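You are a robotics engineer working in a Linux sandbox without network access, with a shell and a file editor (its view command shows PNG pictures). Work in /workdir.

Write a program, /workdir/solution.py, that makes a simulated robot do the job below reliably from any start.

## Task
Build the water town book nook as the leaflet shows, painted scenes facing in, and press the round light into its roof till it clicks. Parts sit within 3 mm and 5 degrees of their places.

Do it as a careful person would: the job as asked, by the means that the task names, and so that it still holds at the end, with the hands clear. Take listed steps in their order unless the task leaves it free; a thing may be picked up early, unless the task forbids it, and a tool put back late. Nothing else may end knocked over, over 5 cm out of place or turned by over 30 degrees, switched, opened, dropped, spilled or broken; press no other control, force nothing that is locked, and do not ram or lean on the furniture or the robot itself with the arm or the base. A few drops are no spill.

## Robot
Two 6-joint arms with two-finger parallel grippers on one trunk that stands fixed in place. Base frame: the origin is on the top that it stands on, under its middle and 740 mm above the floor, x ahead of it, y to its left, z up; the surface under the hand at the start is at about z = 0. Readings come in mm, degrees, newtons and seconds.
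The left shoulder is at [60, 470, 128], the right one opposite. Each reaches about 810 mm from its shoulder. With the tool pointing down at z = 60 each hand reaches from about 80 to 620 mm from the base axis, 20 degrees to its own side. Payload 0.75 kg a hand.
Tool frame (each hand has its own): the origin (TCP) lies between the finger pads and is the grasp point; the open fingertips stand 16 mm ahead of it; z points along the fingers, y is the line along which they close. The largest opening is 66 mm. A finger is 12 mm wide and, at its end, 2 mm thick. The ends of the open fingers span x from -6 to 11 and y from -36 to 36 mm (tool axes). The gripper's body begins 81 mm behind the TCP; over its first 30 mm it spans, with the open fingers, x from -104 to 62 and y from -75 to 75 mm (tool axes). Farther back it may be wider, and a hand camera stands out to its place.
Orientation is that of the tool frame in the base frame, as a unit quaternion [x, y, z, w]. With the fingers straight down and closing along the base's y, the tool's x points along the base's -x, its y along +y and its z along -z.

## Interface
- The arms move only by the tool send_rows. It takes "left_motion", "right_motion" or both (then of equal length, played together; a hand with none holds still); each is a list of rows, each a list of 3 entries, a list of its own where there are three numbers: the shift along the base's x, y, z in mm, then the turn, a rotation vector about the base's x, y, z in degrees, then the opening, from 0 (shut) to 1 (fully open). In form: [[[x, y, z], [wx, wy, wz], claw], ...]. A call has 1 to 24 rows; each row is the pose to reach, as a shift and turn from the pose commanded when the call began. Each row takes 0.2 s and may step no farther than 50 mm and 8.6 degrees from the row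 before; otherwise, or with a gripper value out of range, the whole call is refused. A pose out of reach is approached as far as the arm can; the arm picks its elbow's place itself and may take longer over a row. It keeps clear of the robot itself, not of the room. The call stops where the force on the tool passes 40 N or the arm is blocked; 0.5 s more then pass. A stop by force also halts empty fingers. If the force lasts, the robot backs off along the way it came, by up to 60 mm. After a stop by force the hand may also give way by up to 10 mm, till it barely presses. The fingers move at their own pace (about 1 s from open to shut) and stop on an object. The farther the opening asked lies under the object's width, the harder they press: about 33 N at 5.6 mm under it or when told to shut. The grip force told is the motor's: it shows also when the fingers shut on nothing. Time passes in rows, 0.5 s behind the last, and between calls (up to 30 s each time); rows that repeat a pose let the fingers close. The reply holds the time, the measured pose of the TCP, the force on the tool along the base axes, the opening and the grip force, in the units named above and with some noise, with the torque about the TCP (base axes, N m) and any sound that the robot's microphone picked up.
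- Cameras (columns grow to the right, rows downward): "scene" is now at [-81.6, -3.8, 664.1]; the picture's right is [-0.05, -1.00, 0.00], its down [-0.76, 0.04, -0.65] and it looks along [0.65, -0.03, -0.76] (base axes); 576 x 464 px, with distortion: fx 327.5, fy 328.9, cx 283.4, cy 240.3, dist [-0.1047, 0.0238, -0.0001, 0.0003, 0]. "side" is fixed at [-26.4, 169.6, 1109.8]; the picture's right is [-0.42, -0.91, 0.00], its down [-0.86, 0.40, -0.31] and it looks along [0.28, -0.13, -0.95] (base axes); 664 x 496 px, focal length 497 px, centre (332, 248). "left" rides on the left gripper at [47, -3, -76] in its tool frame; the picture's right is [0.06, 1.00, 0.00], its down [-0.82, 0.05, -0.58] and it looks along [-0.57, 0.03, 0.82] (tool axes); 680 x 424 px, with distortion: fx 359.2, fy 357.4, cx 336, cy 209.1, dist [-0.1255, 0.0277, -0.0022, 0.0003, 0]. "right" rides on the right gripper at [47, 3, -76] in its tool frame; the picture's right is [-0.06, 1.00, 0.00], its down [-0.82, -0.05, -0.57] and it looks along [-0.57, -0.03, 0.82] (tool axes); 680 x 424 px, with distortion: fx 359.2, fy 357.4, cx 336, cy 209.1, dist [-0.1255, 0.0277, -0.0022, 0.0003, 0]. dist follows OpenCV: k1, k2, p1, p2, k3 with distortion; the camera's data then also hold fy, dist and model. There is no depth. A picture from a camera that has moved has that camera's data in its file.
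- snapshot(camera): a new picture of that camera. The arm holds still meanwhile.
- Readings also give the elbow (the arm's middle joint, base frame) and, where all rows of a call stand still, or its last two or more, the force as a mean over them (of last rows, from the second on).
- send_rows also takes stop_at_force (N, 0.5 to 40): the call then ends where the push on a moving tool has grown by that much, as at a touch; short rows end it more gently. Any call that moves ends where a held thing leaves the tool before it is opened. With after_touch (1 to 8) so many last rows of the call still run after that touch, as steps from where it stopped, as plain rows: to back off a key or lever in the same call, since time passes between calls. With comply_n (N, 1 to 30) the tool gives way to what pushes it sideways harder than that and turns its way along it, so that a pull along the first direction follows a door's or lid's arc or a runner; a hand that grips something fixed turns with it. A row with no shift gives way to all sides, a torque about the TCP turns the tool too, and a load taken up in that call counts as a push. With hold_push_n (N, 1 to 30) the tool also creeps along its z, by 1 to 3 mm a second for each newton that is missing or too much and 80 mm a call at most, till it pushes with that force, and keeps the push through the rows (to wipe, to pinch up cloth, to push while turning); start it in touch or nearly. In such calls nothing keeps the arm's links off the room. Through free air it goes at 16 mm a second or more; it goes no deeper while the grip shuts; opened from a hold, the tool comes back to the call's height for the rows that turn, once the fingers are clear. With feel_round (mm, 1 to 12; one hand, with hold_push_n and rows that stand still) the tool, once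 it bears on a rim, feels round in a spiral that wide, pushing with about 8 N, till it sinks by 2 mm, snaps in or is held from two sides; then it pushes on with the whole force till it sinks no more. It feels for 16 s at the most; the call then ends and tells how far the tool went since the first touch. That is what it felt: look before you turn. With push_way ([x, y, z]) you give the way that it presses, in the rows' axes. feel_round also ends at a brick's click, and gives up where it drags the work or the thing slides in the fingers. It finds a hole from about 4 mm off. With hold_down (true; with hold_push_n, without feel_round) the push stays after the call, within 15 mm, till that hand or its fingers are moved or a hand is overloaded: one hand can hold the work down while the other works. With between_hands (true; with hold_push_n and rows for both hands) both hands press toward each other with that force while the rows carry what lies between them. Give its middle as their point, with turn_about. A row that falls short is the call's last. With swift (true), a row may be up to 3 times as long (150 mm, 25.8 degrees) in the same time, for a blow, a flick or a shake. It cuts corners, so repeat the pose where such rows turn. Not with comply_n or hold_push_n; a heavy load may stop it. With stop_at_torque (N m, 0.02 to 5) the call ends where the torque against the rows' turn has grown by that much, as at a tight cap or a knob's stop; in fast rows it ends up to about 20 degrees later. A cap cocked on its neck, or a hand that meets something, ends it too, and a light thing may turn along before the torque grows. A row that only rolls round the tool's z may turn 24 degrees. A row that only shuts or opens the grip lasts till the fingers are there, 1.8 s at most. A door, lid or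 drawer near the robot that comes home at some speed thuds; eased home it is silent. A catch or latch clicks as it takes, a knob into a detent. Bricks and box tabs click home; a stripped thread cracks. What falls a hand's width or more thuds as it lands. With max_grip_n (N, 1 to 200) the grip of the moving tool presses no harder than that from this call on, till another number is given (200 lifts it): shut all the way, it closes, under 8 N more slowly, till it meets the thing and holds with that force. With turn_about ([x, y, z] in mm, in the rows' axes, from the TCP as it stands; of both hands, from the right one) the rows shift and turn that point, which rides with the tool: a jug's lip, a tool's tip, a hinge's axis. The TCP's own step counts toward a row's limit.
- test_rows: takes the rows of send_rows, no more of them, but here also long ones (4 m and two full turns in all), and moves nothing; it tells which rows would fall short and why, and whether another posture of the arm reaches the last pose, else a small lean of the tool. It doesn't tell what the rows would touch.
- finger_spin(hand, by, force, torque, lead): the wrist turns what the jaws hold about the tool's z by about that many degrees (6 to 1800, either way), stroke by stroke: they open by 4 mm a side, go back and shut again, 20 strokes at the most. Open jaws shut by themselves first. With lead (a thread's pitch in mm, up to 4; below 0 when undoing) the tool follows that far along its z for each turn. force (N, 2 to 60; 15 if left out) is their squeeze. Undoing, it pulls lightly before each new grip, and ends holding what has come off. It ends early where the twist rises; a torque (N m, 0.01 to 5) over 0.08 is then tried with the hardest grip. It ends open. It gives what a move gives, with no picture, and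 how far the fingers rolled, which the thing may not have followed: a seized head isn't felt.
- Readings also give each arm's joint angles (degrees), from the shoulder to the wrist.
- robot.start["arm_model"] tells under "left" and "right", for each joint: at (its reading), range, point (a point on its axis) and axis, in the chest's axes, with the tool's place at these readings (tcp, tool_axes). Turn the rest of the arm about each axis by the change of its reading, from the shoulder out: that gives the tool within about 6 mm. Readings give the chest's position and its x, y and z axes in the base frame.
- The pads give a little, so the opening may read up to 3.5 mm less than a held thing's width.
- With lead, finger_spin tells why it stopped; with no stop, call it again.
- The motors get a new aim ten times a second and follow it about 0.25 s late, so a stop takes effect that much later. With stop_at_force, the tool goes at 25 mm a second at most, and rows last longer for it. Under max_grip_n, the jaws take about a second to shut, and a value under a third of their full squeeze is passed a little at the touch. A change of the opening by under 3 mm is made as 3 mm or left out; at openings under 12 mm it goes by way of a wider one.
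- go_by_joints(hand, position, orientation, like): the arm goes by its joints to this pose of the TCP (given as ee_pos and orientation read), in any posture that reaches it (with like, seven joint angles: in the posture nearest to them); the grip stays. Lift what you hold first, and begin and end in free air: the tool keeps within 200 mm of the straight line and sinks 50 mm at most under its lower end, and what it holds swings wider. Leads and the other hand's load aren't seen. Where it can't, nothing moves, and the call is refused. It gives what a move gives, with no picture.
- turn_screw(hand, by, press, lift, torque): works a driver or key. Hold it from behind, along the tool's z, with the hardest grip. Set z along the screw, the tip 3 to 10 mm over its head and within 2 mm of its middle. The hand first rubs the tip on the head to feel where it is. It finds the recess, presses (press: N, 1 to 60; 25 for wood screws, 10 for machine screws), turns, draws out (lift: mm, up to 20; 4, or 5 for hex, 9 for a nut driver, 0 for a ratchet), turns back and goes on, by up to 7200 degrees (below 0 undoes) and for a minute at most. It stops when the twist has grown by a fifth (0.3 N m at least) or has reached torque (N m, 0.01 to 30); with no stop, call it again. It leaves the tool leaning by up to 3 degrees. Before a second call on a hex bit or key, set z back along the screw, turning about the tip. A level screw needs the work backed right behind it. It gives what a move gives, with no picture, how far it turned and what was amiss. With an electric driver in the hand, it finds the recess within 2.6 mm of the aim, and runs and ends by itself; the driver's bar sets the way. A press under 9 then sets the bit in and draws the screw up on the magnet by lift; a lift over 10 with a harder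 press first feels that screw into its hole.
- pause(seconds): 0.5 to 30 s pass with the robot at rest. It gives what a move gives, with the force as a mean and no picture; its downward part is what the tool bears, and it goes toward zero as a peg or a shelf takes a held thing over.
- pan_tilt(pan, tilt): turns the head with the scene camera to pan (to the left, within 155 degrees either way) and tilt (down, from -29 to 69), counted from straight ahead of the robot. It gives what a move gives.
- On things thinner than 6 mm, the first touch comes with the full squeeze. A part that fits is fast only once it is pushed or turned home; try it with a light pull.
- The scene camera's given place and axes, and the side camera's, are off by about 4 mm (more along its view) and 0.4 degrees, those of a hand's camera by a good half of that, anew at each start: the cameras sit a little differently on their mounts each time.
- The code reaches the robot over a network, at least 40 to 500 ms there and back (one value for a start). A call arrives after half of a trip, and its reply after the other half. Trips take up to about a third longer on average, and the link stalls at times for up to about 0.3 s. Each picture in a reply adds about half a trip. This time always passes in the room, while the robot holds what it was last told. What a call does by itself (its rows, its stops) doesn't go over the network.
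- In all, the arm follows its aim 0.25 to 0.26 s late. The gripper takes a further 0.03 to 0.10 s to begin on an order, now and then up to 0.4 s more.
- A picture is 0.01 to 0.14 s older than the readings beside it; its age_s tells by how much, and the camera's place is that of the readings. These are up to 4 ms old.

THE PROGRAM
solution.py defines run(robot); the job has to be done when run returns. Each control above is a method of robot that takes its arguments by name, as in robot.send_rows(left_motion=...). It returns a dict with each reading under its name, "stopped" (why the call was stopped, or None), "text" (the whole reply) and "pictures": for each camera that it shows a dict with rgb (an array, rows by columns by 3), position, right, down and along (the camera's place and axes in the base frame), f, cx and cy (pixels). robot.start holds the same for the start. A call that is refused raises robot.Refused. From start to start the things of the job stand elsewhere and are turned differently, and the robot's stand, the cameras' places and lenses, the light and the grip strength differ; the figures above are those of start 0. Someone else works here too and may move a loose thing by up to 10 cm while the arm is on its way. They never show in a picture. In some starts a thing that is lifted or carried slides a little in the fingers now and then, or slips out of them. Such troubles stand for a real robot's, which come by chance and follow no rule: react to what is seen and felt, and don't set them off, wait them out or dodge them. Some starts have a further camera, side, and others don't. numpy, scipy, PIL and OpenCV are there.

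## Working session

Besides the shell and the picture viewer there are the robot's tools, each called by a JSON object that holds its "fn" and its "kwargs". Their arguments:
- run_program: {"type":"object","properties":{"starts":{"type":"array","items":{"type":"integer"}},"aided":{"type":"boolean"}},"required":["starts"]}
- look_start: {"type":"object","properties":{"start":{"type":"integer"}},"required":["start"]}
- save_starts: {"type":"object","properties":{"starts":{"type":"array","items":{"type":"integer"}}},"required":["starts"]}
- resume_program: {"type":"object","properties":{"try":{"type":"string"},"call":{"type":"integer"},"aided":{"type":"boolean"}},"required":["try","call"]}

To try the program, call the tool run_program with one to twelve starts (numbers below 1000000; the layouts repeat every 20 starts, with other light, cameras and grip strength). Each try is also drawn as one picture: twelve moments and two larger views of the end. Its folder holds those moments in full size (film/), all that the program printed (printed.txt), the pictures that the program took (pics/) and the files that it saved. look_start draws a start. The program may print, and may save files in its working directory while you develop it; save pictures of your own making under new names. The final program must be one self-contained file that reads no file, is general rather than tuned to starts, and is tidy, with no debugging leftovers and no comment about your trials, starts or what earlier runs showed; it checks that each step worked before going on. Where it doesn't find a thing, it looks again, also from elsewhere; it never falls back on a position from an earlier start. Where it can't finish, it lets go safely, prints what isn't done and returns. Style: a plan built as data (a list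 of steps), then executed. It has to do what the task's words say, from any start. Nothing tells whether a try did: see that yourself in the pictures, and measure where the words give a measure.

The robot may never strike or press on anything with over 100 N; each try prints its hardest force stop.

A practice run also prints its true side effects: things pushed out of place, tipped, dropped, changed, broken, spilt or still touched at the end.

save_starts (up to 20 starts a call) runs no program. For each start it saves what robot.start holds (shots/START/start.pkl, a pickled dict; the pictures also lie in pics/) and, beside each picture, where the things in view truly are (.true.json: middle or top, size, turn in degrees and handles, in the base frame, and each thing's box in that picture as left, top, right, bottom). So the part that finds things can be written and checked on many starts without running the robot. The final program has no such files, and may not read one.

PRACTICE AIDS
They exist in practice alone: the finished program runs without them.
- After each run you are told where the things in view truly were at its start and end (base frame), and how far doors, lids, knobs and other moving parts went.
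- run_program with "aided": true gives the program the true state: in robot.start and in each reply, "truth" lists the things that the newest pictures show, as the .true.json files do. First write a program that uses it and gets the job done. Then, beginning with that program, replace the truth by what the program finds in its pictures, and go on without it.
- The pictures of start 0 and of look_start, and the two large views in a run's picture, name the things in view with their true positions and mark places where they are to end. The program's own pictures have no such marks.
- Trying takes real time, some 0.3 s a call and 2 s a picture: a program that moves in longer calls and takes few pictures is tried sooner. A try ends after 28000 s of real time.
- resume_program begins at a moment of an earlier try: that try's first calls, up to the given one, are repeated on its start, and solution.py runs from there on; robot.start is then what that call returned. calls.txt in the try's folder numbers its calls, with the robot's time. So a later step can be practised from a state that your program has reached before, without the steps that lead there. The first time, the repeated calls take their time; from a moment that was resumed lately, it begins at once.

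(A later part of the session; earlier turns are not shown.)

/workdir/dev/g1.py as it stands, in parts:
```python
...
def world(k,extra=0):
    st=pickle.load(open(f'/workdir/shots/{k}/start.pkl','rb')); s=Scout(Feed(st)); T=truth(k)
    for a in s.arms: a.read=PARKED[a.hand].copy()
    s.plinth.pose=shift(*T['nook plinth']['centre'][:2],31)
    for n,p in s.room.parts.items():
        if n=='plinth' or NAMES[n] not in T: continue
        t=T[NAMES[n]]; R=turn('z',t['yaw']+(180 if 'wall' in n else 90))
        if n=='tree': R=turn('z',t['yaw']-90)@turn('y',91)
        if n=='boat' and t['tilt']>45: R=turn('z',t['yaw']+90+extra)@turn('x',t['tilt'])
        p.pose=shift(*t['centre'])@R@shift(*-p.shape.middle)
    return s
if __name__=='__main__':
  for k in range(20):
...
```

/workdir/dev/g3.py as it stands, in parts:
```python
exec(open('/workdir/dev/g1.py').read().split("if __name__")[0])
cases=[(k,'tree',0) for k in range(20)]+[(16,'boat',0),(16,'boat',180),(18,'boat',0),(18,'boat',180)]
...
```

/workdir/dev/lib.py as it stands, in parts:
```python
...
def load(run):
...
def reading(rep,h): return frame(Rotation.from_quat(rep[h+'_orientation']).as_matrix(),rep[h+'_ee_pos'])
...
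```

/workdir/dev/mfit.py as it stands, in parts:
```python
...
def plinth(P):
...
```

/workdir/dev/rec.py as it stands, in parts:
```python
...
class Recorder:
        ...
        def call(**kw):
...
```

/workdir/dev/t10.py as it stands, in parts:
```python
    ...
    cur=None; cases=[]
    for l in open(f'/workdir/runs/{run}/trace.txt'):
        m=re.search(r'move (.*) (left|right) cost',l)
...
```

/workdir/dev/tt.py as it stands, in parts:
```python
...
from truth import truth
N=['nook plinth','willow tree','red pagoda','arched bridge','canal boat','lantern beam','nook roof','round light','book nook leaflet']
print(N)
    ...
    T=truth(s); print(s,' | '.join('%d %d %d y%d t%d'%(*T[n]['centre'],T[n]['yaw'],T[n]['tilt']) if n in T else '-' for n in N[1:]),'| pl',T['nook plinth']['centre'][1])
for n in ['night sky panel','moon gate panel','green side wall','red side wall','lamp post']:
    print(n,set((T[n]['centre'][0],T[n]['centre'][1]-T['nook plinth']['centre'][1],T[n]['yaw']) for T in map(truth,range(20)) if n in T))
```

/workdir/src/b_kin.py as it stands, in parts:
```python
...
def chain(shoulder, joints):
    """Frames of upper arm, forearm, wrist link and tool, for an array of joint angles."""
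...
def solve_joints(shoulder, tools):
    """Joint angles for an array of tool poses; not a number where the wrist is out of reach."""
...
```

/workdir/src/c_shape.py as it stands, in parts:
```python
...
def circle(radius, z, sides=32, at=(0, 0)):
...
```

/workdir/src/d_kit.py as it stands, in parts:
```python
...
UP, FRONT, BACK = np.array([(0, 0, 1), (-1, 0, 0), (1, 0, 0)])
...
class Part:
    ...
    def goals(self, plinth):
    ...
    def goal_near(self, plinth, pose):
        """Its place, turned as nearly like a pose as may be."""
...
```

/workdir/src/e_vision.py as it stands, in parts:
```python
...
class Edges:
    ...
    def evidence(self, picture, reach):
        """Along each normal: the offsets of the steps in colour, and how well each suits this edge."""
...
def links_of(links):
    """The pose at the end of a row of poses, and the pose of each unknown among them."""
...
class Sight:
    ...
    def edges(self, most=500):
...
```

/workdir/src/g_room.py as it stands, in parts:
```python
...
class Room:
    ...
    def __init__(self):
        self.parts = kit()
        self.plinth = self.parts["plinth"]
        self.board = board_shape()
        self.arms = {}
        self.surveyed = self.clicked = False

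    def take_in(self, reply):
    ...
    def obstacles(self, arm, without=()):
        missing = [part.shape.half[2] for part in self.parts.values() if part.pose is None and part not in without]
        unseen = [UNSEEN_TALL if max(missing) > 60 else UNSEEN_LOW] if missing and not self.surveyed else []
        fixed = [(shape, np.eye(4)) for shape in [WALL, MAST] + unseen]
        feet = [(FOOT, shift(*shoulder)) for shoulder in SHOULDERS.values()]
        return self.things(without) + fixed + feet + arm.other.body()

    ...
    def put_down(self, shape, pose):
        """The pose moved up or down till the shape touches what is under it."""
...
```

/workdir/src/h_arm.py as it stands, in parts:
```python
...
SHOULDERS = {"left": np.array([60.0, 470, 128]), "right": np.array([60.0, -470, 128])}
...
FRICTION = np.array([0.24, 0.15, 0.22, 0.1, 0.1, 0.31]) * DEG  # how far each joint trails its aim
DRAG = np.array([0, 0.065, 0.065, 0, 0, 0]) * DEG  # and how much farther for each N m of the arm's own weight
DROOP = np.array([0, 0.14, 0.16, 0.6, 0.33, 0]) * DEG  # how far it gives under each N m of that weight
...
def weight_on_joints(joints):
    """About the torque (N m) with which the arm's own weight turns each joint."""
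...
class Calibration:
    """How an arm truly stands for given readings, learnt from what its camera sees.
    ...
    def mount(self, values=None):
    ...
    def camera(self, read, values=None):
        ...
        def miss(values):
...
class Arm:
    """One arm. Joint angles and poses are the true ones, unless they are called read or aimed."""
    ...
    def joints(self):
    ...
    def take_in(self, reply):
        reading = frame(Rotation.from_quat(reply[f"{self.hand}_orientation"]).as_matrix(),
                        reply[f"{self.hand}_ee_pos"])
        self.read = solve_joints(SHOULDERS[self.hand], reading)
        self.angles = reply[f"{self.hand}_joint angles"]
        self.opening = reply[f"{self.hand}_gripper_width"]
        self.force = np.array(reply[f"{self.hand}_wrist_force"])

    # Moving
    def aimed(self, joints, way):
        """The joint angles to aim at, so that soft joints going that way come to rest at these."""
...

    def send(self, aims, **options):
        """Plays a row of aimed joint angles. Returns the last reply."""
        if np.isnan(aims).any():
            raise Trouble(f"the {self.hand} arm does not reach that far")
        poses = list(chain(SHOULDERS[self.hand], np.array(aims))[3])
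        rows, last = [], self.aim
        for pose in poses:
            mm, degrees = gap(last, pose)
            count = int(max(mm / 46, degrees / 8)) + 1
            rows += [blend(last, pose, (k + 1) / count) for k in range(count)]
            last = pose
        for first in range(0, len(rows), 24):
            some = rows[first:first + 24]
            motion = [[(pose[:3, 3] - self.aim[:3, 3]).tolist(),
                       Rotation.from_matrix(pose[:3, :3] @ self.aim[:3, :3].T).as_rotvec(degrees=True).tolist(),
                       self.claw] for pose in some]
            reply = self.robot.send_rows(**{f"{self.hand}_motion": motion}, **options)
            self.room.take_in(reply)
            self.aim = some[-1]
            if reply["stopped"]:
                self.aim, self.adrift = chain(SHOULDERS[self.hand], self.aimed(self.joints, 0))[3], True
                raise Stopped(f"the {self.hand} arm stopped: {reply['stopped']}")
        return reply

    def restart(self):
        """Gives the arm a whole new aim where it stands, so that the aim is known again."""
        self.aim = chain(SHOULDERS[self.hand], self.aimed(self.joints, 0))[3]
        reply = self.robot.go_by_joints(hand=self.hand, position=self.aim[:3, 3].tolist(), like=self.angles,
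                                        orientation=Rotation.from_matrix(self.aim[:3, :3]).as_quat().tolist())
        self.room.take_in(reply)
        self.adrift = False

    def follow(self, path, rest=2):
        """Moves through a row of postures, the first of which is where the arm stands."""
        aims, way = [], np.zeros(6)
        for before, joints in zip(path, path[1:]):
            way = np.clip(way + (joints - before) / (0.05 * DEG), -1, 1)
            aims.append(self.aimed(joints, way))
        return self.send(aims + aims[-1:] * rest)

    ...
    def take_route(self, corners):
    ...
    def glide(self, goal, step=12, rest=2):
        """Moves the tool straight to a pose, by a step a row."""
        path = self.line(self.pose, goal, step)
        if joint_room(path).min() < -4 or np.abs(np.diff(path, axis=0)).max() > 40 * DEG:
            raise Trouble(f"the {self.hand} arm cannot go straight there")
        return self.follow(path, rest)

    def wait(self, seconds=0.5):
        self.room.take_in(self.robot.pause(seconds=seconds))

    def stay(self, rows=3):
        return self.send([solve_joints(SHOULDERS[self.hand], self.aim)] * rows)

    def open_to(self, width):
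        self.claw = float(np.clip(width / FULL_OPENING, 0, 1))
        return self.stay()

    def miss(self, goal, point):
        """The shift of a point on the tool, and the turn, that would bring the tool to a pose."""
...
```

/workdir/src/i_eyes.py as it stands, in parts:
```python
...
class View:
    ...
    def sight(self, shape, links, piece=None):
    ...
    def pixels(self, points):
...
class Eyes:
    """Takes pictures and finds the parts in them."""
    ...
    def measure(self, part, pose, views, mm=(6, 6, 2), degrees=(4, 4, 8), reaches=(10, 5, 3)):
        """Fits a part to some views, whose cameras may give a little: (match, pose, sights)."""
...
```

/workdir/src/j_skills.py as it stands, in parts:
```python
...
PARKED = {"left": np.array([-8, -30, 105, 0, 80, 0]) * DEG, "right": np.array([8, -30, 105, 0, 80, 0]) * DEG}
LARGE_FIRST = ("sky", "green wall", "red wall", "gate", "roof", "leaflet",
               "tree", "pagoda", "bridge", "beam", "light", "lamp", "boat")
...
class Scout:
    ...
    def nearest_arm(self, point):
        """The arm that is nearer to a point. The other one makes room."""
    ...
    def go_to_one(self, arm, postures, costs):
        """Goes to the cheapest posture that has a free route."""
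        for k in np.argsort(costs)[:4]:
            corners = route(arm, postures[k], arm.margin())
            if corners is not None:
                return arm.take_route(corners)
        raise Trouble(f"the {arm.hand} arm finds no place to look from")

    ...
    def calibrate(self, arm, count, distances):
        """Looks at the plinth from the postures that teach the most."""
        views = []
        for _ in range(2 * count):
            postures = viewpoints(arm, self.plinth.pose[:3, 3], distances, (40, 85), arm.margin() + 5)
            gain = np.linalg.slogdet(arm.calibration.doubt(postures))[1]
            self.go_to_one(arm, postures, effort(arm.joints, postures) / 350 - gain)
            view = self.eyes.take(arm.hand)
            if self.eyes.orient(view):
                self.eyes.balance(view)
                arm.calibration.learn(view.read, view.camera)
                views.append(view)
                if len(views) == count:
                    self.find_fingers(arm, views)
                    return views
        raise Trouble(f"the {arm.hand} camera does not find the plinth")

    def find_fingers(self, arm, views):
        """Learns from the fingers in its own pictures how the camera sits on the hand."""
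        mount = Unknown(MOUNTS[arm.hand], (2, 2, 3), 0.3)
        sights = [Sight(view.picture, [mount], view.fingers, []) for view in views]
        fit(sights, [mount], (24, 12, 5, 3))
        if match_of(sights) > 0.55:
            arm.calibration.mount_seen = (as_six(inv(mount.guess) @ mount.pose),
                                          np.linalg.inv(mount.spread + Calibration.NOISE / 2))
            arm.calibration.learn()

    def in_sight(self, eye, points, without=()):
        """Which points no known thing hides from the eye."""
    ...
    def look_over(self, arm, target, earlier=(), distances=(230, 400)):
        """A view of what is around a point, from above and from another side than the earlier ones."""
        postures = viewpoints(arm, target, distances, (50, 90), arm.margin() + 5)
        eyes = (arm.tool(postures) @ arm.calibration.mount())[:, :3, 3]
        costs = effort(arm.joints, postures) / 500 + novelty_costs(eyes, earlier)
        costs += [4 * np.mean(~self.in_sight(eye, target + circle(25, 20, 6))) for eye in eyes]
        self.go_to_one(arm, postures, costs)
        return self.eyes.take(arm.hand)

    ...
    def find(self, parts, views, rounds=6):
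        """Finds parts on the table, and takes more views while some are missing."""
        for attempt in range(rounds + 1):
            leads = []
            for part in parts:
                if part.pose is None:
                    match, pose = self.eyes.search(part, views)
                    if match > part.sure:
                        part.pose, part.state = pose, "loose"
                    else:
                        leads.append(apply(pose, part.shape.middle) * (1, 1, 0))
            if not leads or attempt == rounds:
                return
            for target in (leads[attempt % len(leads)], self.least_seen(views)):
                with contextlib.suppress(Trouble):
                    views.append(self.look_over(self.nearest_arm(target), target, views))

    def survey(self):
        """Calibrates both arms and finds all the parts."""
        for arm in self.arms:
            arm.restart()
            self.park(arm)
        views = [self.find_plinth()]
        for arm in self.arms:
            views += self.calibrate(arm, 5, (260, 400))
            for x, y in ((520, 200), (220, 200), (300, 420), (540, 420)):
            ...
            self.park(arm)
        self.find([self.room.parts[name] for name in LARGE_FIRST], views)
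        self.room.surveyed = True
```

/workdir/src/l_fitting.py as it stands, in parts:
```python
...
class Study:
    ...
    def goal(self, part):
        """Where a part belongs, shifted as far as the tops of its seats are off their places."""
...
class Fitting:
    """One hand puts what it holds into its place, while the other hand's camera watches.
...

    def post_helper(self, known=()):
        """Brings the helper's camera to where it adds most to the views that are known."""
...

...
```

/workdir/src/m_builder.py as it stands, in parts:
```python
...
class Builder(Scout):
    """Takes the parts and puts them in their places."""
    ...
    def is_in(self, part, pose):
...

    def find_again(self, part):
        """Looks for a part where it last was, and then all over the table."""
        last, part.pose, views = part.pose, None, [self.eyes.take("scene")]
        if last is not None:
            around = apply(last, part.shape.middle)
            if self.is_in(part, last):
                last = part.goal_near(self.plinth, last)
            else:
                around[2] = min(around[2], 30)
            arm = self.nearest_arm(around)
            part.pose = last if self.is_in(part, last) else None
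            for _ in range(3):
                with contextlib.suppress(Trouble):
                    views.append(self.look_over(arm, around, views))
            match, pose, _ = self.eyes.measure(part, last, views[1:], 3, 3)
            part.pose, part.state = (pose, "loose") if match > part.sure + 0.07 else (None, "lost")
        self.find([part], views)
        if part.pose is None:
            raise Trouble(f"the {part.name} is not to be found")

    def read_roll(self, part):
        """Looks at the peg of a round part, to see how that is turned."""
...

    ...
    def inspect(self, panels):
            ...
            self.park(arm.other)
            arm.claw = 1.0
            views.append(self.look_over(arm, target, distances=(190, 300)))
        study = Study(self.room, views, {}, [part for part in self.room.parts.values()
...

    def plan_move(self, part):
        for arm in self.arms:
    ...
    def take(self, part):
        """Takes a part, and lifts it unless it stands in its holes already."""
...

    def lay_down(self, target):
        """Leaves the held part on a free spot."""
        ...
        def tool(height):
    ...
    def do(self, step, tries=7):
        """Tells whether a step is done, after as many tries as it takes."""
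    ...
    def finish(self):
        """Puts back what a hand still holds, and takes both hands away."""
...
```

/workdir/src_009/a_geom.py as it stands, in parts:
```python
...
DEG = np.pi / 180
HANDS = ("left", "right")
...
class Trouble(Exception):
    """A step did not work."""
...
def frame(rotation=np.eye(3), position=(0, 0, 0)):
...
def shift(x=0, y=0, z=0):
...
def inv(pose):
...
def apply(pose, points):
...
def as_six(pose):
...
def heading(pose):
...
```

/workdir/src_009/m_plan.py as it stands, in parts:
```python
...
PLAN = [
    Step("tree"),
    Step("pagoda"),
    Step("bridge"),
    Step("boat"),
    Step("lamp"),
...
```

```bash
cd /workdir && python - <<'E'
def sub(f,a,b):
    s=open('src/'+f).read(); assert s.count(a)==1,(f,a,s.count(a)); open('src/'+f,'w').write(s.replace(a,b))
sub('g_room.py','self.surveyed = self.clicked = False','self.searching, self.clicked = True, False')
sub('g_room.py','if missing and not self.surveyed else','if missing and self.searching else')
sub('j_skills.py','''        self.room.surveyed = True
''','')
sub('j_skills.py','''        for attempt in range(rounds + 1):
            leads = []''','''        self.room.searching = True
        for attempt in range(rounds + 1):
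            leads = []''')
sub('j_skills.py','''            if not leads or attempt == rounds:
                return
''','''            if not leads or attempt == rounds:
                break
''')
sub('j_skills.py','''                    views.append(self.look_over(self.nearest_arm(target), target, views))
''','''                    views.append(self.look_over(self.nearest_arm(target), target, views))
        self.room.searching = False
''')
sub('m_builder.py','''        last, part.pose, views = part.pose, None, [self.eyes.take("scene")]
        if last is not None:
            around = apply(last, part.shape.middle)
            if self.is_in(part, last):
                last = part.goal_near(self.plinth, last)
            else:
                around[2] = min(around[2], 30)
            arm = self.nearest_arm(around)
            part.pose = last if self.is_in(part, last) else None
            for _ in range(3):
                with contextlib.suppress(Trouble):
                    views.append(self.look_over(arm, around, views))
            match, pose, _ = self.eyes.measure(part, last, views[1:], 3, 3)
            part.pose, part.state = (pose, "loose") if match > part.sure + 0.07 else (None, "lost")
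        self.find([part], views)
''','''        views = []
        if part.pose is not None:
            if self.is_in(part, part.pose):
                part.pose = part.goal_near(self.plinth, part.pose)
            else:
                part.pose = self.room.put_down(part.shape, part.pose)
            around = apply(part.pose, part.shape.middle)
            arm = self.nearest_arm(around)
            for _ in range(3):
                with contextlib.suppress(Trouble):
                    views.append(self.look_over(arm, around, views))
            match, pose, _ = self.eyes.measure(part, part.pose, views, 3, 3)
            part.pose, part.state = (pose, "loose") if match > part.sure + 0.07 else (None, "lost")
        self.find([part], views + [self.eyes.take("scene")])
''')
sub('j_skills.py','''        costs += [4 * np.mean(~self.in_sight(eye, target + circle(25, 20, 6))) for eye in eyes]
''','''        costs += [4 * np.mean(~self.in_sight(eye, target + circle(25, 20, 6))) for eye in eyes]
        arm.claw = 1.0
''')
sub('m_builder.py','''            arm.claw = 1.0
            views.append(self.look_over(arm, target, distances''','''            views.append(self.look_over(arm, target, distances''')
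sub('h_arm.py','''            reply = self.robot.send_rows(**{f"{self.hand}_motion": motion}, **options)
            self.room.take_in(reply)
''','''            reply = self.call(self.robot.send_rows, **{f"{self.hand}_motion": motion})
''')
sub('h_arm.py','''    def send(self, aims, **options):
        """Plays a row of aimed joint angles. Returns the last reply."""''','''    def call(self, control, **arguments):
        try:
            reply = control(**arguments)
        except self.robot.Refused as refusal:
            raise Trouble(f"the {self.hand} arm refused: {refusal}") from refusal
        self.room.take_in(reply)
        return reply

    def send(self, aims):
        """Plays a row of aimed joint angles."""''')
sub('h_arm.py','''{reply['stopped']}")
        return reply
''','''{reply['stopped']}")
''')
sub('h_arm.py','''        self.aim = chain(SHOULDERS[self.hand], self.aimed(self.joints, 0))[3]
        reply = self.robot.go_by_joints(hand=self.hand, position=self.aim[:3, 3].tolist(), like=self.angles,
                                        orientation=Rotation.from_matrix(self.aim[:3, :3]).as_quat().tolist())
        self.room.take_in(reply)
        self.adrift = False''','''        aim = chain(SHOULDERS[self.hand], self.aimed(self.joints, 0))[3]
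        self.call(self.robot.go_by_joints, hand=self.hand, position=aim[:3, 3].tolist(), like=self.angles,
                  orientation=Rotation.from_matrix(aim[:3, :3]).as_quat().tolist())
        self.aim, self.adrift = aim, False''')
sub('h_arm.py','        return self.send(aims + aims[-1:] * rest)','        self.send(aims + aims[-1:] * rest)')
sub('h_arm.py','        return self.follow(path, rest)','        self.follow(path, rest)')
sub('h_arm.py','        return self.send([solve_joints','        self.send([solve_joints')
sub('h_arm.py','        return self.stay()','        self.stay()')
sub('h_arm.py','        self.room.take_in(self.robot.pause(seconds=seconds))','        self.call(self.robot.pause, seconds=seconds)')
sub('h_arm.py','''        self.force = np.array(reply[f"{self.hand}_wrist_force"])
''','')
sub('j_skills.py','                return arm.take_route(corners)','                arm.take_route(corners)\n                return')
E
cat > dev/trace.py <<'E'
NAMES={'plinth':'nook plinth','leaflet':'book nook leaflet','tree':'willow tree','pagoda':'red pagoda','bridge':'arched bridge','boat':'canal boat','lamp':'lamp post','sky':'night sky panel','green wall':'green side wall','red wall':'red side wall','gate':'moon gate panel','beam':'lantern beam','roof':'nook roof','light':'round light'}
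# dev-only tracing: overlays and short notes
def _closeup(sights, centre, span, box=330):
    s0 = sights[0]; p = s0.picture; im = np.ascontiguousarray((255 * np.clip(p.rgb / 255., 0, 1) ** .7).astype(np.uint8)[:, :, ::-1])
    cam = links_of(s0.camera)[0]; q = apply(inv(cam), centre); c = p.pixels(q); z = box / (span * p.focal / np.linalg.norm(q))
    f = -1 if cam[2, 1] > 0 else 1
    M = np.array([[f * z, 0, box / 2 - f * z * c[0]], [0, f * z, box / 2 - f * z * c[1]]]); out = cv2.warpAffine(im, M, (box, box), flags=cv2.INTER_CUBIC)
    for s in sights:
        e = s.edges(1500)
        if not len(e): continue
        o, st = e.evidence(p, 3); good = (st * np.exp(-.5 * o**2)).max(1)
        for u, g in zip(e.pixels @ M[:, :2].T + M[:, 2], good): cv2.circle(out, (int(round(u[0])), int(round(u[1]))), 0, (0, 255, 0) if g > .25 else (255, 0, 255), -1)
    return out
TR = {'n': 0, 'log': open('trace.txt', 'w'), 'b': None}
def note(*a, loud=False):
    b = TR['b']; t = ' '.join(str(x) for x in a)
    TR['log'].write('%4d %6.1f %s\n' % (len(b.robot.log), b.robot.clock, t)); TR['log'].flush()
    if loud: print(t)
def _wrap(cls, name, after=None, before=None):
    f = getattr(cls, name)
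    def g(self, *a, **k):
        if before: before(self, *a, **k)
        try: r = f(self, *a, **k)
        except Trouble as e:
            if not getattr(e, 'noted', 0): note('TROUBLE in', name, e); e.noted = 1
            raise
        if after: after(self, r, *a, **k)
        return r
    setattr(cls, name, g)
def _six(s): return '%s %s' % (s[:3].round(1), (s[3:] / DEG).round(1))
def _save(ims, label):
    TR['n'] += 1; im = np.hstack(ims); cv2.putText(im, '%d %s' % (TR['n'], label), (3, 14), 0, .45, (0, 255, 255), 1); cv2.imwrite('o%03d.jpg' % TR['n'], im)
def _truth(st, part):
    T = {t['name']: t for e in TR['b'].robot.log[-3:] for t in e[2].get('truth', [])}; t = T.get(NAMES[part.name]); p = T.get('nook plinth')
    if not (t and p): return ''
    mine = inv(st.plinth.pose) @ st.pose(part)
    return 'ERR %s %.0f' % ((apply(mine, part.shape.middle) - np.array(t['centre']) + p['centre'] + (0, 0, 11)).round(1), (heading(mine) - t['yaw'] + p['yaw'] + 45) % 90 - 45)
def _lean(st, s): return (apply(inv(st.plinth.pose @ s.place) @ st.pose(s), s.top) - s.top).mean(0)[0].round(1).item()
def _study(st, r, *a, **k):
    part = next(iter(st.links)); pose = st.pose(part); centre = (apply(pose, part.tip) + apply(pose, part.shape.middle)) / 2
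    if part is st.plinth: centre = centre + 100 * UP
    m = [st.match([part]), st.match([st.plinth] + st.seats)]; pics = list(dict.fromkeys(s.picture for s in st.sights))
    _save([_closeup([s for s in st.sights if s.picture is p], centre, 60 + 1.7 * part.shape.radius) for p in pics], '%s %.2f %.2f' % (part.name, *m))
    g = st.goal(part); cams = list(dict.fromkeys(s.camera[0] for s in st.sights)); R = st.plinth.pose[:3, :3].T
    note('  study o%d' % TR['n'], np.round(m, 2), 'tip', (R @ (apply(pose, part.tip) - apply(g, part.tip))).round(1), (R @ as_six(pose @ inv(g))[3:] / DEG).round(1), _truth(st, part),
         'slip', *[_six(as_six(u.pose)) for u in st.links[part] if isinstance(u, Unknown) and u not in cams][:1], 'cam', [np.linalg.norm(as_six(inv(c.guess) @ c.pose)[:3]).round(1).item() for c in cams],
         *(['lean', [_lean(st, s) for s in st.seats]] if st.seats else []))
def _locate(b, part, views, *a, **k):
    try: _loc(b, part, views, *a, **k)
    finally:
        v = views[-1]; _save([_closeup([v.sight(part.shape, [part.pose])], apply(part.pose, part.shape.middle), 40 + 2 * part.shape.radius)], '%s %.2f' % (part.name, TR['match']))
        note('  locate o%d' % TR['n'], round(TR['match'], 2), _six(as_six(inv(TR['p']) @ part.pose)))
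_loc, Builder.locate, _mo = Builder.locate, _locate, match_of
def match_of(s): TR['match'] = _mo(s); return TR['match']
def _force(a): return np.array(TR['b'].robot.log[-1][2][a.hand + '_wrist_force'])
_wrap(Study, 'fit', _study)
_wrap(Builder, 'locate', None, lambda b, part, *a, **k: TR.update(p=part.pose))
_wrap(Arm, 'steer', lambda a, r, goal, point, w, *x: note('    steer', a.hand[0], _six(TR['m']), '->', _six(a.miss(goal, apply(a.pose, TR['pt']))), 'F', _force(a)),
      lambda a, goal, point, w, *x: TR.update(m=a.miss(goal, point), pt=apply(inv(a.pose), point)))
_wrap(Arm, 'bear', lambda a, r, point, n, **k: note('    bear', n, 'moved', (apply(a.pose, TR['pt']) - point).round(1), (as_six(a.pose @ inv(TR['p0']))[3:] / DEG).round(1), 'F', _force(a), 'w', a.opening),
      lambda a, point, n, **k: TR.update(pt=apply(inv(a.pose), point), p0=a.pose))
_wrap(Arm, 'open_to', lambda a, r, w: note('    open', a.hand[0], w, '->', a.opening))
_wrap(Builder, 'plan_move', lambda b, m, part: note('move', part.name, m.arm.hand, 'cost %.1f' % m.cost, 'lean', round(np.arccos(-m.tool[2, 2]) / DEG), 'final' if m.final else m.target[:3, 3].round()))
def _post(f, r, *a):
    e = apply(inv(f.scout.plinth.pose), (f.helper.pose @ f.helper.calibration.mount())[:3, 3]) - apply(inv(f.scout.plinth.pose) @ f.goal, f.part.tip)
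    note('  helper az %.0f el %.0f d %.0f' % (np.arctan2(e[1], e[0]) / DEG, np.arctan2(e[2], np.hypot(*e[:2])) / DEG, np.linalg.norm(e)))
_wrap(Fitting, 'post_helper', _post)
_wrap(Fitting, 'dive', lambda f, r, twist: note('  DIVE', f.part.name, twist, r, 'q3 %.0f' % (f.arm.joints[2] / DEG)))
_wrap(Builder, 'judge', lambda b, r, st, part: note('CHECK', part.name, part.state, _six(as_six(inv(st.goal(part)) @ st.pose(part))), loud=part.state != 'placed'))
_wrap(Scout, 'find', lambda b, r, parts, views, **k: note('found', len(views), 'views; missing', [p.name for p in parts if p.pose is None]))
_wrap(Eyes, 'roll', lambda e, r, part, pose, views, d: (_save([_closeup([v.sight(part.shape, [r], part.foot)], apply(r, (0, 0, 10)), 45) for v in views], 'roll'), note('  roll o%d' % TR['n'], round(heading(inv(pose) @ r), 1))))
for _n in ('take', 'let_go', 'lay_down', 'recover', 'find_again', 'read_roll', 'advance', 'inspect', 'press', 'check'): _wrap(Builder, _n, None, lambda *a, _n=_n, **k: note(' ', _n))
_wrap(Fitting, 'run')
def save_state(b, name):
    pickle.dump({'calls': len(b.robot.log) - 1, 'gains': b.eyes.gains, 'parts': {n: (p.pose, p.state) for n, p in b.room.parts.items()},
                 'arms': {a.hand: dict(cal=(a.calibration.values, a.calibration.spread, a.calibration.seen, a.calibration.mount_seen), aim=a.aim, trim=a.trim, claw=a.claw) for a in b.arms}}, open('state_%s.pkl' % name.replace(' ', '_'), 'wb'))
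E
cat > dev/e2.py <<'E'
@recorded
def run(robot):
    b = Builder(robot); robot.note = b.room.arms; TR['b'] = b
    b.survey()
    for step in PLAN:
        save_state(b, step.part)
        if not b.do(step):
            note('FAILED', step.part, loud=True); b.finish()
            if step.onto or b.room.parts[step.part].clips: break
    b.finish()
E
cat > dev/mock.py <<'E'
# kinematic mock: no vision, perfect joints. usage: mock.py layouts...
exec(open('/workdir/dev/g1.py').read().split("if __name__")[0])
import traceback
class Mock:
    class Refused(Exception): pass
    def __init__(s,k):
        s.start=pickle.load(open(f'/workdir/shots/{k}/start.pkl','rb')); s.rep=dict(s.start,stopped=None); s.clock=0; s.calls=0; s.pics=0
        s.aim={h:reading(s.start,h) for h in HANDS}; s.log=[]; s.q={h:solve_joints(SHOULDERS[h],s.aim[h]) for h in HANDS}
    def put(s,h,aim):
        q=solve_joints(SHOULDERS[h],aim)
        if np.isnan(q).any(): print('OUT OF REACH',h); return
        w=weight_on_joints(q); c=q+DROOP*w; f=FRICTION+DRAG*abs(w); s.q[h]=np.clip(s.q[h],c-f,c+f)
        P=chain(SHOULDERS[h],s.q[h])[3]
        s.rep[h+'_ee_pos']=P[:3,3]; s.rep[h+'_orientation']=Rotation.from_matrix(P[:3,:3]).as_quat()
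    def send_rows(s,**kw):
        s.calls+=1
        for h in HANDS:
            if h+'_motion' in kw:
                rows=kw[h+'_motion']; A=s.aim[h]; s.clock+=.2*len(rows)+.8
                for d,w,c in rows: s.aim[h]=frame(Rotation.from_rotvec(w,degrees=True).as_matrix()@A[:3,:3],A[:3,3]+d); s.put(h,s.aim[h])
                s.rep[h+'_gripper_width']=max(66*c,s.width if c==0 else 0)
        return s.rep
    def go_by_joints(s,hand,position,orientation,like=None): s.aim[hand]=frame(Rotation.from_quat(orientation).as_matrix(),position); s.put(hand,s.aim[hand]); return s.rep
    def pause(s,seconds): s.clock+=seconds; return s.rep
    def pan_tilt(s,**k): return s.rep
    def snapshot(s,camera): s.pics+=1; return {'pictures':{camera:s.start['pictures'][camera]}}
def fit(sights,unknowns,reaches=0):
    for s in sights: s.match,s.length=.9,500
    return 1
Eyes.orient=lambda s,v: (setattr(v.camera,'spread',Calibration.NOISE),True)[1]
Eyes.balance=lambda s,v: None
_pm=Builder.plan_move
def pm(b,part):
    r=m=_pm(b,part); b.robot.width=m.grip.width; print(' %s:%s%d%s'%(part.name[:3],m.arm.hand[0],round(np.arccos(-m.tool[2,2])/DEG),'' if m.final else '>'),end='',flush=True); return r
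Builder.plan_move=pm
Eyes.roll=lambda s,part,pose,*a: pose
_ph=Fitting.post_helper
def ph(f,*a):
    _ph(f,*a); e=(f.helper.pose@f.helper.calibration.mount())[:3,3]-apply(f.goal,f.part.tip); print('(%.0f,%.0f)'%(np.arctan2(e[1],e[0])/DEG,np.arctan2(e[2],np.hypot(*e[:2]))/DEG),end='',flush=True)
Fitting.post_helper=ph
def bear(a,point,n):
    if a.load and n==6: a.glide(shift(z=-3)@a.pose)
    if not a.load and n>15: a.room.clicked=True
Arm.bear=bear
for k in map(int,sys.argv[1:]):
    W=world(k).room.parts; rob=Mock(k); b=Builder(rob); rob.b=b; t=time.time(); print(k,end='')
    Eyes.search=lambda s,part,views:(.9,W[part.name].pose if W[part.name].pose is not None else shift(355,397,3))
    try:
        b.survey()
        for step in PLAN:
            if not b.do(step,4):
                print(' !!FAILED',step.part); p=b.room.parts[step.part]; p.pose=p.goals(b.plinth)[0]; p.state='placed'
                for a in b.arms: a.load=None
        b.finish()
    except Exception: print(traceback.format_exc()[-900:])
    print(' | clock',round(rob.clock),'calls',rob.calls,'pics',rob.pics,'cpu',round(time.time()-t))
E
export OMP_NUM_THREADS=1 OPENBLAS_NUM_THREADS=1; (python dev/mock.py 2 > /tmp/m1.txt 2>&1 &  python dev/mock.py 19 > /tmp/m2.txt 2>&1; wait); cat /tmp/m1.txt /tmp/m2.txt
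```

```text
2 tre:r90> tre:r70(100,34)(57,60) pag:l30(-51,59)(151,42) bri:r10(130,40)(68,30) boa:r0(63,21)(141,23) lam:r20(78,52)(104,26) sky:l30(-126,49)(-46,51) gre:l10(-110,47)(-144,32) gre:l20(-158,43) gre:l20(-131,38) gre:l20(-67,47) red:r10(107,56)(155,46) gat:l20(-166,61)(-122,37) gat:r10(122,47) gat:r10(119,54) gat:r10(131,61)30, 40, 50, 60, 70), reaches=(12,), penalty=1.2), Grip(point=(0, 18, 152), width=5, turns=(90, 270), leans=(0, 10, 20, 30, 40, 50, 60, 70), reaches=(12,), penalty=1.2)], rests=(array([[1., 0., 0., 0.],
       [0., 1., 0., 0.],
       [0., 0., 1., 0.],
       [0., 0., 0., 1.]]),), tips=((0, -59, 0), (0, 59, 0)), depth=14, aside=(-8, 8), sign=None, foot=None, clips=[array([[  0.,  -1.,   0.,  30.],
       [  1.,   0.,   0., 385.],
       [  0.,   0.,   1., -22.],
       [  0.,   0.,   0.,   1.]]), array([[   0.,   -1.,    0.,   40.],
       [   1.,    0.,    0., -385.],
       [   0.,    0.,    1.,  -22.],
       [   0.,    0.,    0.,    1.]])], sure=0.53, there=0.47, play=((0.3, 0.4, 0.2), (0.2, 1, 0.2)), pose=array([[ -0.  ,  -1.  ,  -0.01, 321.58],
       [  1.  ,  -0.  ,  -0.02,  18.09],
       [  0.02,  -0.01,   1.  ,  17.27],
       [  0.  ,   0.  ,   0.  ,   1.  ]]), state='loose')

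 | clock 1125 calls 358 pics 162 cpu 27
19 tre:l50(-89,54)(-28,37) pag:l30(-49,57)(-117,46) bri:r10(70,29)(144,36) boa:l10(-63,42)(-117,24) lam:r20(106,30)(57,44) sky:l30(-116,57)(-44,50) gre:l10(-94,47)(-152,43) gre:l20(-71,30) gre:l20(-73,54) gre:l20(-139,41) red:r10(158,45)(118,26) gat:l20(-143,55)(-118,54) gat:r10(166,47) gat:r10(132,60) gat:r10(121,42)30, 40, 50, 60, 70), reaches=(12,), penalty=1.2), Grip(point=(0, 18, 152), width=5, turns=(90, 270), leans=(0, 10, 20, 30, 40, 50, 60, 70), reaches=(12,), penalty=1.2)], rests=(array([[1., 0., 0., 0.],
       [0., 1., 0., 0.],
       [0., 0., 1., 0.],
       [0., 0., 0., 1.]]),), tips=((0, -59, 0), (0, 59, 0)), depth=14, aside=(-8, 8), sign=None, foot=None, clips=[array([[  0.,  -1.,   0.,  30.],
       [  1.,   0.,   0., 385.],
       [  0.,   0.,   1., -22.],
       [  0.,   0.,   0.,   1.]]), array([[   0.,   -1.,    0.,   40.],
       [   1.,    0.,    0., -385.],
       [   0.,    0.,    1.,  -22.],
       [   0.,    0.,    0.,    1.]])], sure=0.53, there=0.47, play=((0.3, 0.4, 0.2), (0.2, 1, 0.2)), pose=array([[ -0.  ,  -1.  ,  -0.01, 321.58],
       [  1.  ,  -0.  ,  -0.02,  18.09],
       [  0.02,  -0.01,   1.  ,  17.27],
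       [  0.  ,   0.  ,   0.  ,   1.  ]]), state='loose')

 | clock 1089 calls 346 pics 158 cpu 22
```

```bash
cd /workdir && ls -la . src dev && wc -l src/*
```

```text
.:
total 148
drwxr-xr-x 10 agent agent   4096 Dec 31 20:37 .
drwxr-xr-x 22 root  root    4096 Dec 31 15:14 ..
drwxr-xr-x  2 agent agent   4096 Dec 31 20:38 dev
drwxr-xr-x  2 agent agent   4096 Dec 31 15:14 pics
drwxr-xr-x 26 agent agent   4096 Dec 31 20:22 runs
drwxr-xr-x 22 agent agent   4096 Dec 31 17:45 shots
-rw-r--r--  1 agent agent 100410 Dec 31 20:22 solution.py
drwxr-xr-x  2 agent agent   4096 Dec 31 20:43 src
drwxr-xr-x  2 agent agent   4096 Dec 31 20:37 src_009
drwxr-xr-x  3 agent agent   4096 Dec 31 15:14 start0
drwxr-xr-x  2 agent agent   4096 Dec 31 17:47 v

dev:
total 284
drwxr-xr-x  2 agent agent  4096 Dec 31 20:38 .
drwxr-xr-x 10 agent agent  4096 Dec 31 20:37 ..
-rw-r--r--  1 agent agent   369 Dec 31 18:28 build.py
-rw-r--r--  1 agent agent  1005 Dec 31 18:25 col.py
-rw-r--r--  1 agent agent   585 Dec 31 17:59 crop.py
-rw-r--r--  1 agent agent   786 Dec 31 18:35 e1.py
-rw-r--r--  1 agent agent   326 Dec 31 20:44 e2.py
-rw-r--r--  1 agent agent  1360 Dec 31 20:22 e3.py
-rw-r--r--  1 agent agent  1177 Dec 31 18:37 f1.py
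-rw-r--r--  1 agent agent   665 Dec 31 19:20 f2.py
-rw-r--r--  1 agent agent  1335 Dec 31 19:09 g1.py
-rw-r--r--  1 agent agent   231 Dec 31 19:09 g2.py
-rw-r--r--  1 agent agent   685 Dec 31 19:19 g3.py
-rw-r--r--  1 agent agent   761 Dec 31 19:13 g4.py
-rw-r--r--  1 agent agent   645 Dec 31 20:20 hist.py
-rw-r--r--  1 agent agent   596 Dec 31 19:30 j1.py
-rw-r--r--  1 agent agent   955 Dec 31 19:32 j2.py
-rw-r--r--  1 agent agent  1336 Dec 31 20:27 j3.py
-rw-r--r--  1 agent agent   456 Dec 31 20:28 j4.py
-rw-r--r--  1 agent agent   575 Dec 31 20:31 j5.py
-rw-r--r--  1 agent agent   964 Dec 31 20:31 j6.py
-rw-r--r--  1 agent agent  1869 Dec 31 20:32 j7.py
-rw-r--r--  1 agent agent   909 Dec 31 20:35 j8.py
-rw-r--r--  1 agent agent 21687 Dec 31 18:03 k1.pkl
-rw-r--r--  1 agent agent  1533 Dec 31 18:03 k1.py
-rw-r--r--  1 agent agent   819 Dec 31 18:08 k2.py
-rw-r--r--  1 agent agent  1044 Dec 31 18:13 k3.py
-rw-r--r--  1 agent agent  1889 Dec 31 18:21 k4.py
-rw-r--r--  1 agent agent  4375 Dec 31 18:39 lib.py
-rw-r--r--  1 agent agent   378 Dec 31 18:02 m1.py
-rw-r--r--  1 agent agent  1511 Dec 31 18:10 m2.py
-rw-r--r--  1 agent agent  2138 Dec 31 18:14 m3.py
-rw-r--r--  1 agent agent  2060 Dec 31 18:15 m4.py
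-rw-r--r--  1 agent agent  1395 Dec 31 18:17 m5.py
-rw-r--r--  1 agent agent  2068 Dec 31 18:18 m6.py
-rw-r--r--  1 agent agent  1501 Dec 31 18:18 m7.py
-rw-r--r--  1 agent agent  1092 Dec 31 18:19 m8.py
-rw-r--r--  1 agent agent  1138 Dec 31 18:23 m9.py
-rw-r--r--  1 agent agent  4938 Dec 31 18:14 mfit.py
-rw-r--r--  1 agent agent  3174 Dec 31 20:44 mock.py
-rw-r--r--  1 agent agent   704 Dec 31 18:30 names.py
-rw-r--r--  1 agent agent   390 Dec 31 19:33 ov.py
-rw-r--r--  1 agent agent  1196 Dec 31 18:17 pal0.py
-rw-r--r--  1 agent agent  1544 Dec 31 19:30 rec.py
-rw-r--r--  1 agent agent   815 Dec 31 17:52 sheet.py
-rw-r--r--  1 agent agent   775 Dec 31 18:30 t1.py
-rw-r--r--  1 agent agent  1526 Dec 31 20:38 t10.py
-rw-r--r--  1 agent agent   929 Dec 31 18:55 t2.py
-rw-r--r--  1 agent agent   537 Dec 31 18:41 t3.py
-rw-r--r--  1 agent agent  1259 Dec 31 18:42 t4.py
-rw-r--r--  1 agent agent   998 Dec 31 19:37 t5.py
-rw-r--r--  1 agent agent   749 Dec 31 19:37 t6.py
-rw-r--r--  1 agent agent  1399 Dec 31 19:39 t7.py
-rw-r--r--  1 agent agent  1197 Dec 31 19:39 t8.py
-rw-r--r--  1 agent agent   705 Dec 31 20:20 t9.py
-rwxr-xr-x  1 agent agent   299 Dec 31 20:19 tr.sh
-rw-r--r--  1 agent agent  6829 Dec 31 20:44 trace.py
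-rw-r--r--  1 agent agent   621 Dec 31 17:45 truth.py
-rw-r--r--  1 agent agent   636 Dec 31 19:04 tt.py
-rw-r--r--  1 agent agent  5388 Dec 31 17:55 x2.py
-rw-r--r--  1 agent agent  2878 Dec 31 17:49 xlib.py
-rw-r--r--  1 agent agent   601 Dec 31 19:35 z.py

src:
total 140
drwxr-xr-x  2 agent agent  4096 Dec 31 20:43 .
drwxr-xr-x 10 agent agent  4096 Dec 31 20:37 ..
-rw-r--r--  1 agent agent  2279 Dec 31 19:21 a_geom.py
-rw-r--r--  1 agent agent  2315 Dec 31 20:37 b_kin.py
-rw-r--r--  1 agent agent  6463 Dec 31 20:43 c_shape.py
-rw-r--r--  1 agent agent 14617 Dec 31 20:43 d_kit.py
-rw-r--r--  1 agent agent 13520 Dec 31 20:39 e_vision.py
-rw-r--r--  1 agent agent  2939 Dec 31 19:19 f_body.py
-rw-r--r--  1 agent agent  6181 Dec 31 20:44 g_room.py
-rw-r--r--  1 agent agent 14437 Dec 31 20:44 h_arm.py
-rw-r--r--  1 agent agent 11150 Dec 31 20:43 i_eyes.py
-rw-r--r--  1 agent agent  7751 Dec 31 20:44 j_skills.py
-rw-r--r--  1 agent agent  4764 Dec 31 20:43 k_grips.py
-rw-r--r--  1 agent agent  8447 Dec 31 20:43 l_fitting.py
-rw-r--r--  1 agent agent 11164 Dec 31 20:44 m_builder.py
-rw-r--r--  1 agent agent   954 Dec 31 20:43 n_plan.py
    92 src/a_geom.py
    51 src/b_kin.py
   125 src/c_shape.py
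   287 src/d_kit.py
   252 src/e_vision.py
    56 src/f_body.py
   125 src/g_room.py
   296 src/h_arm.py
   204 src/i_eyes.py
   158 src/j_skills.py
    93 src/k_grips.py
   170 src/l_fitting.py
   239 src/m_builder.py
    37 src/n_plan.py
  2185 total
```

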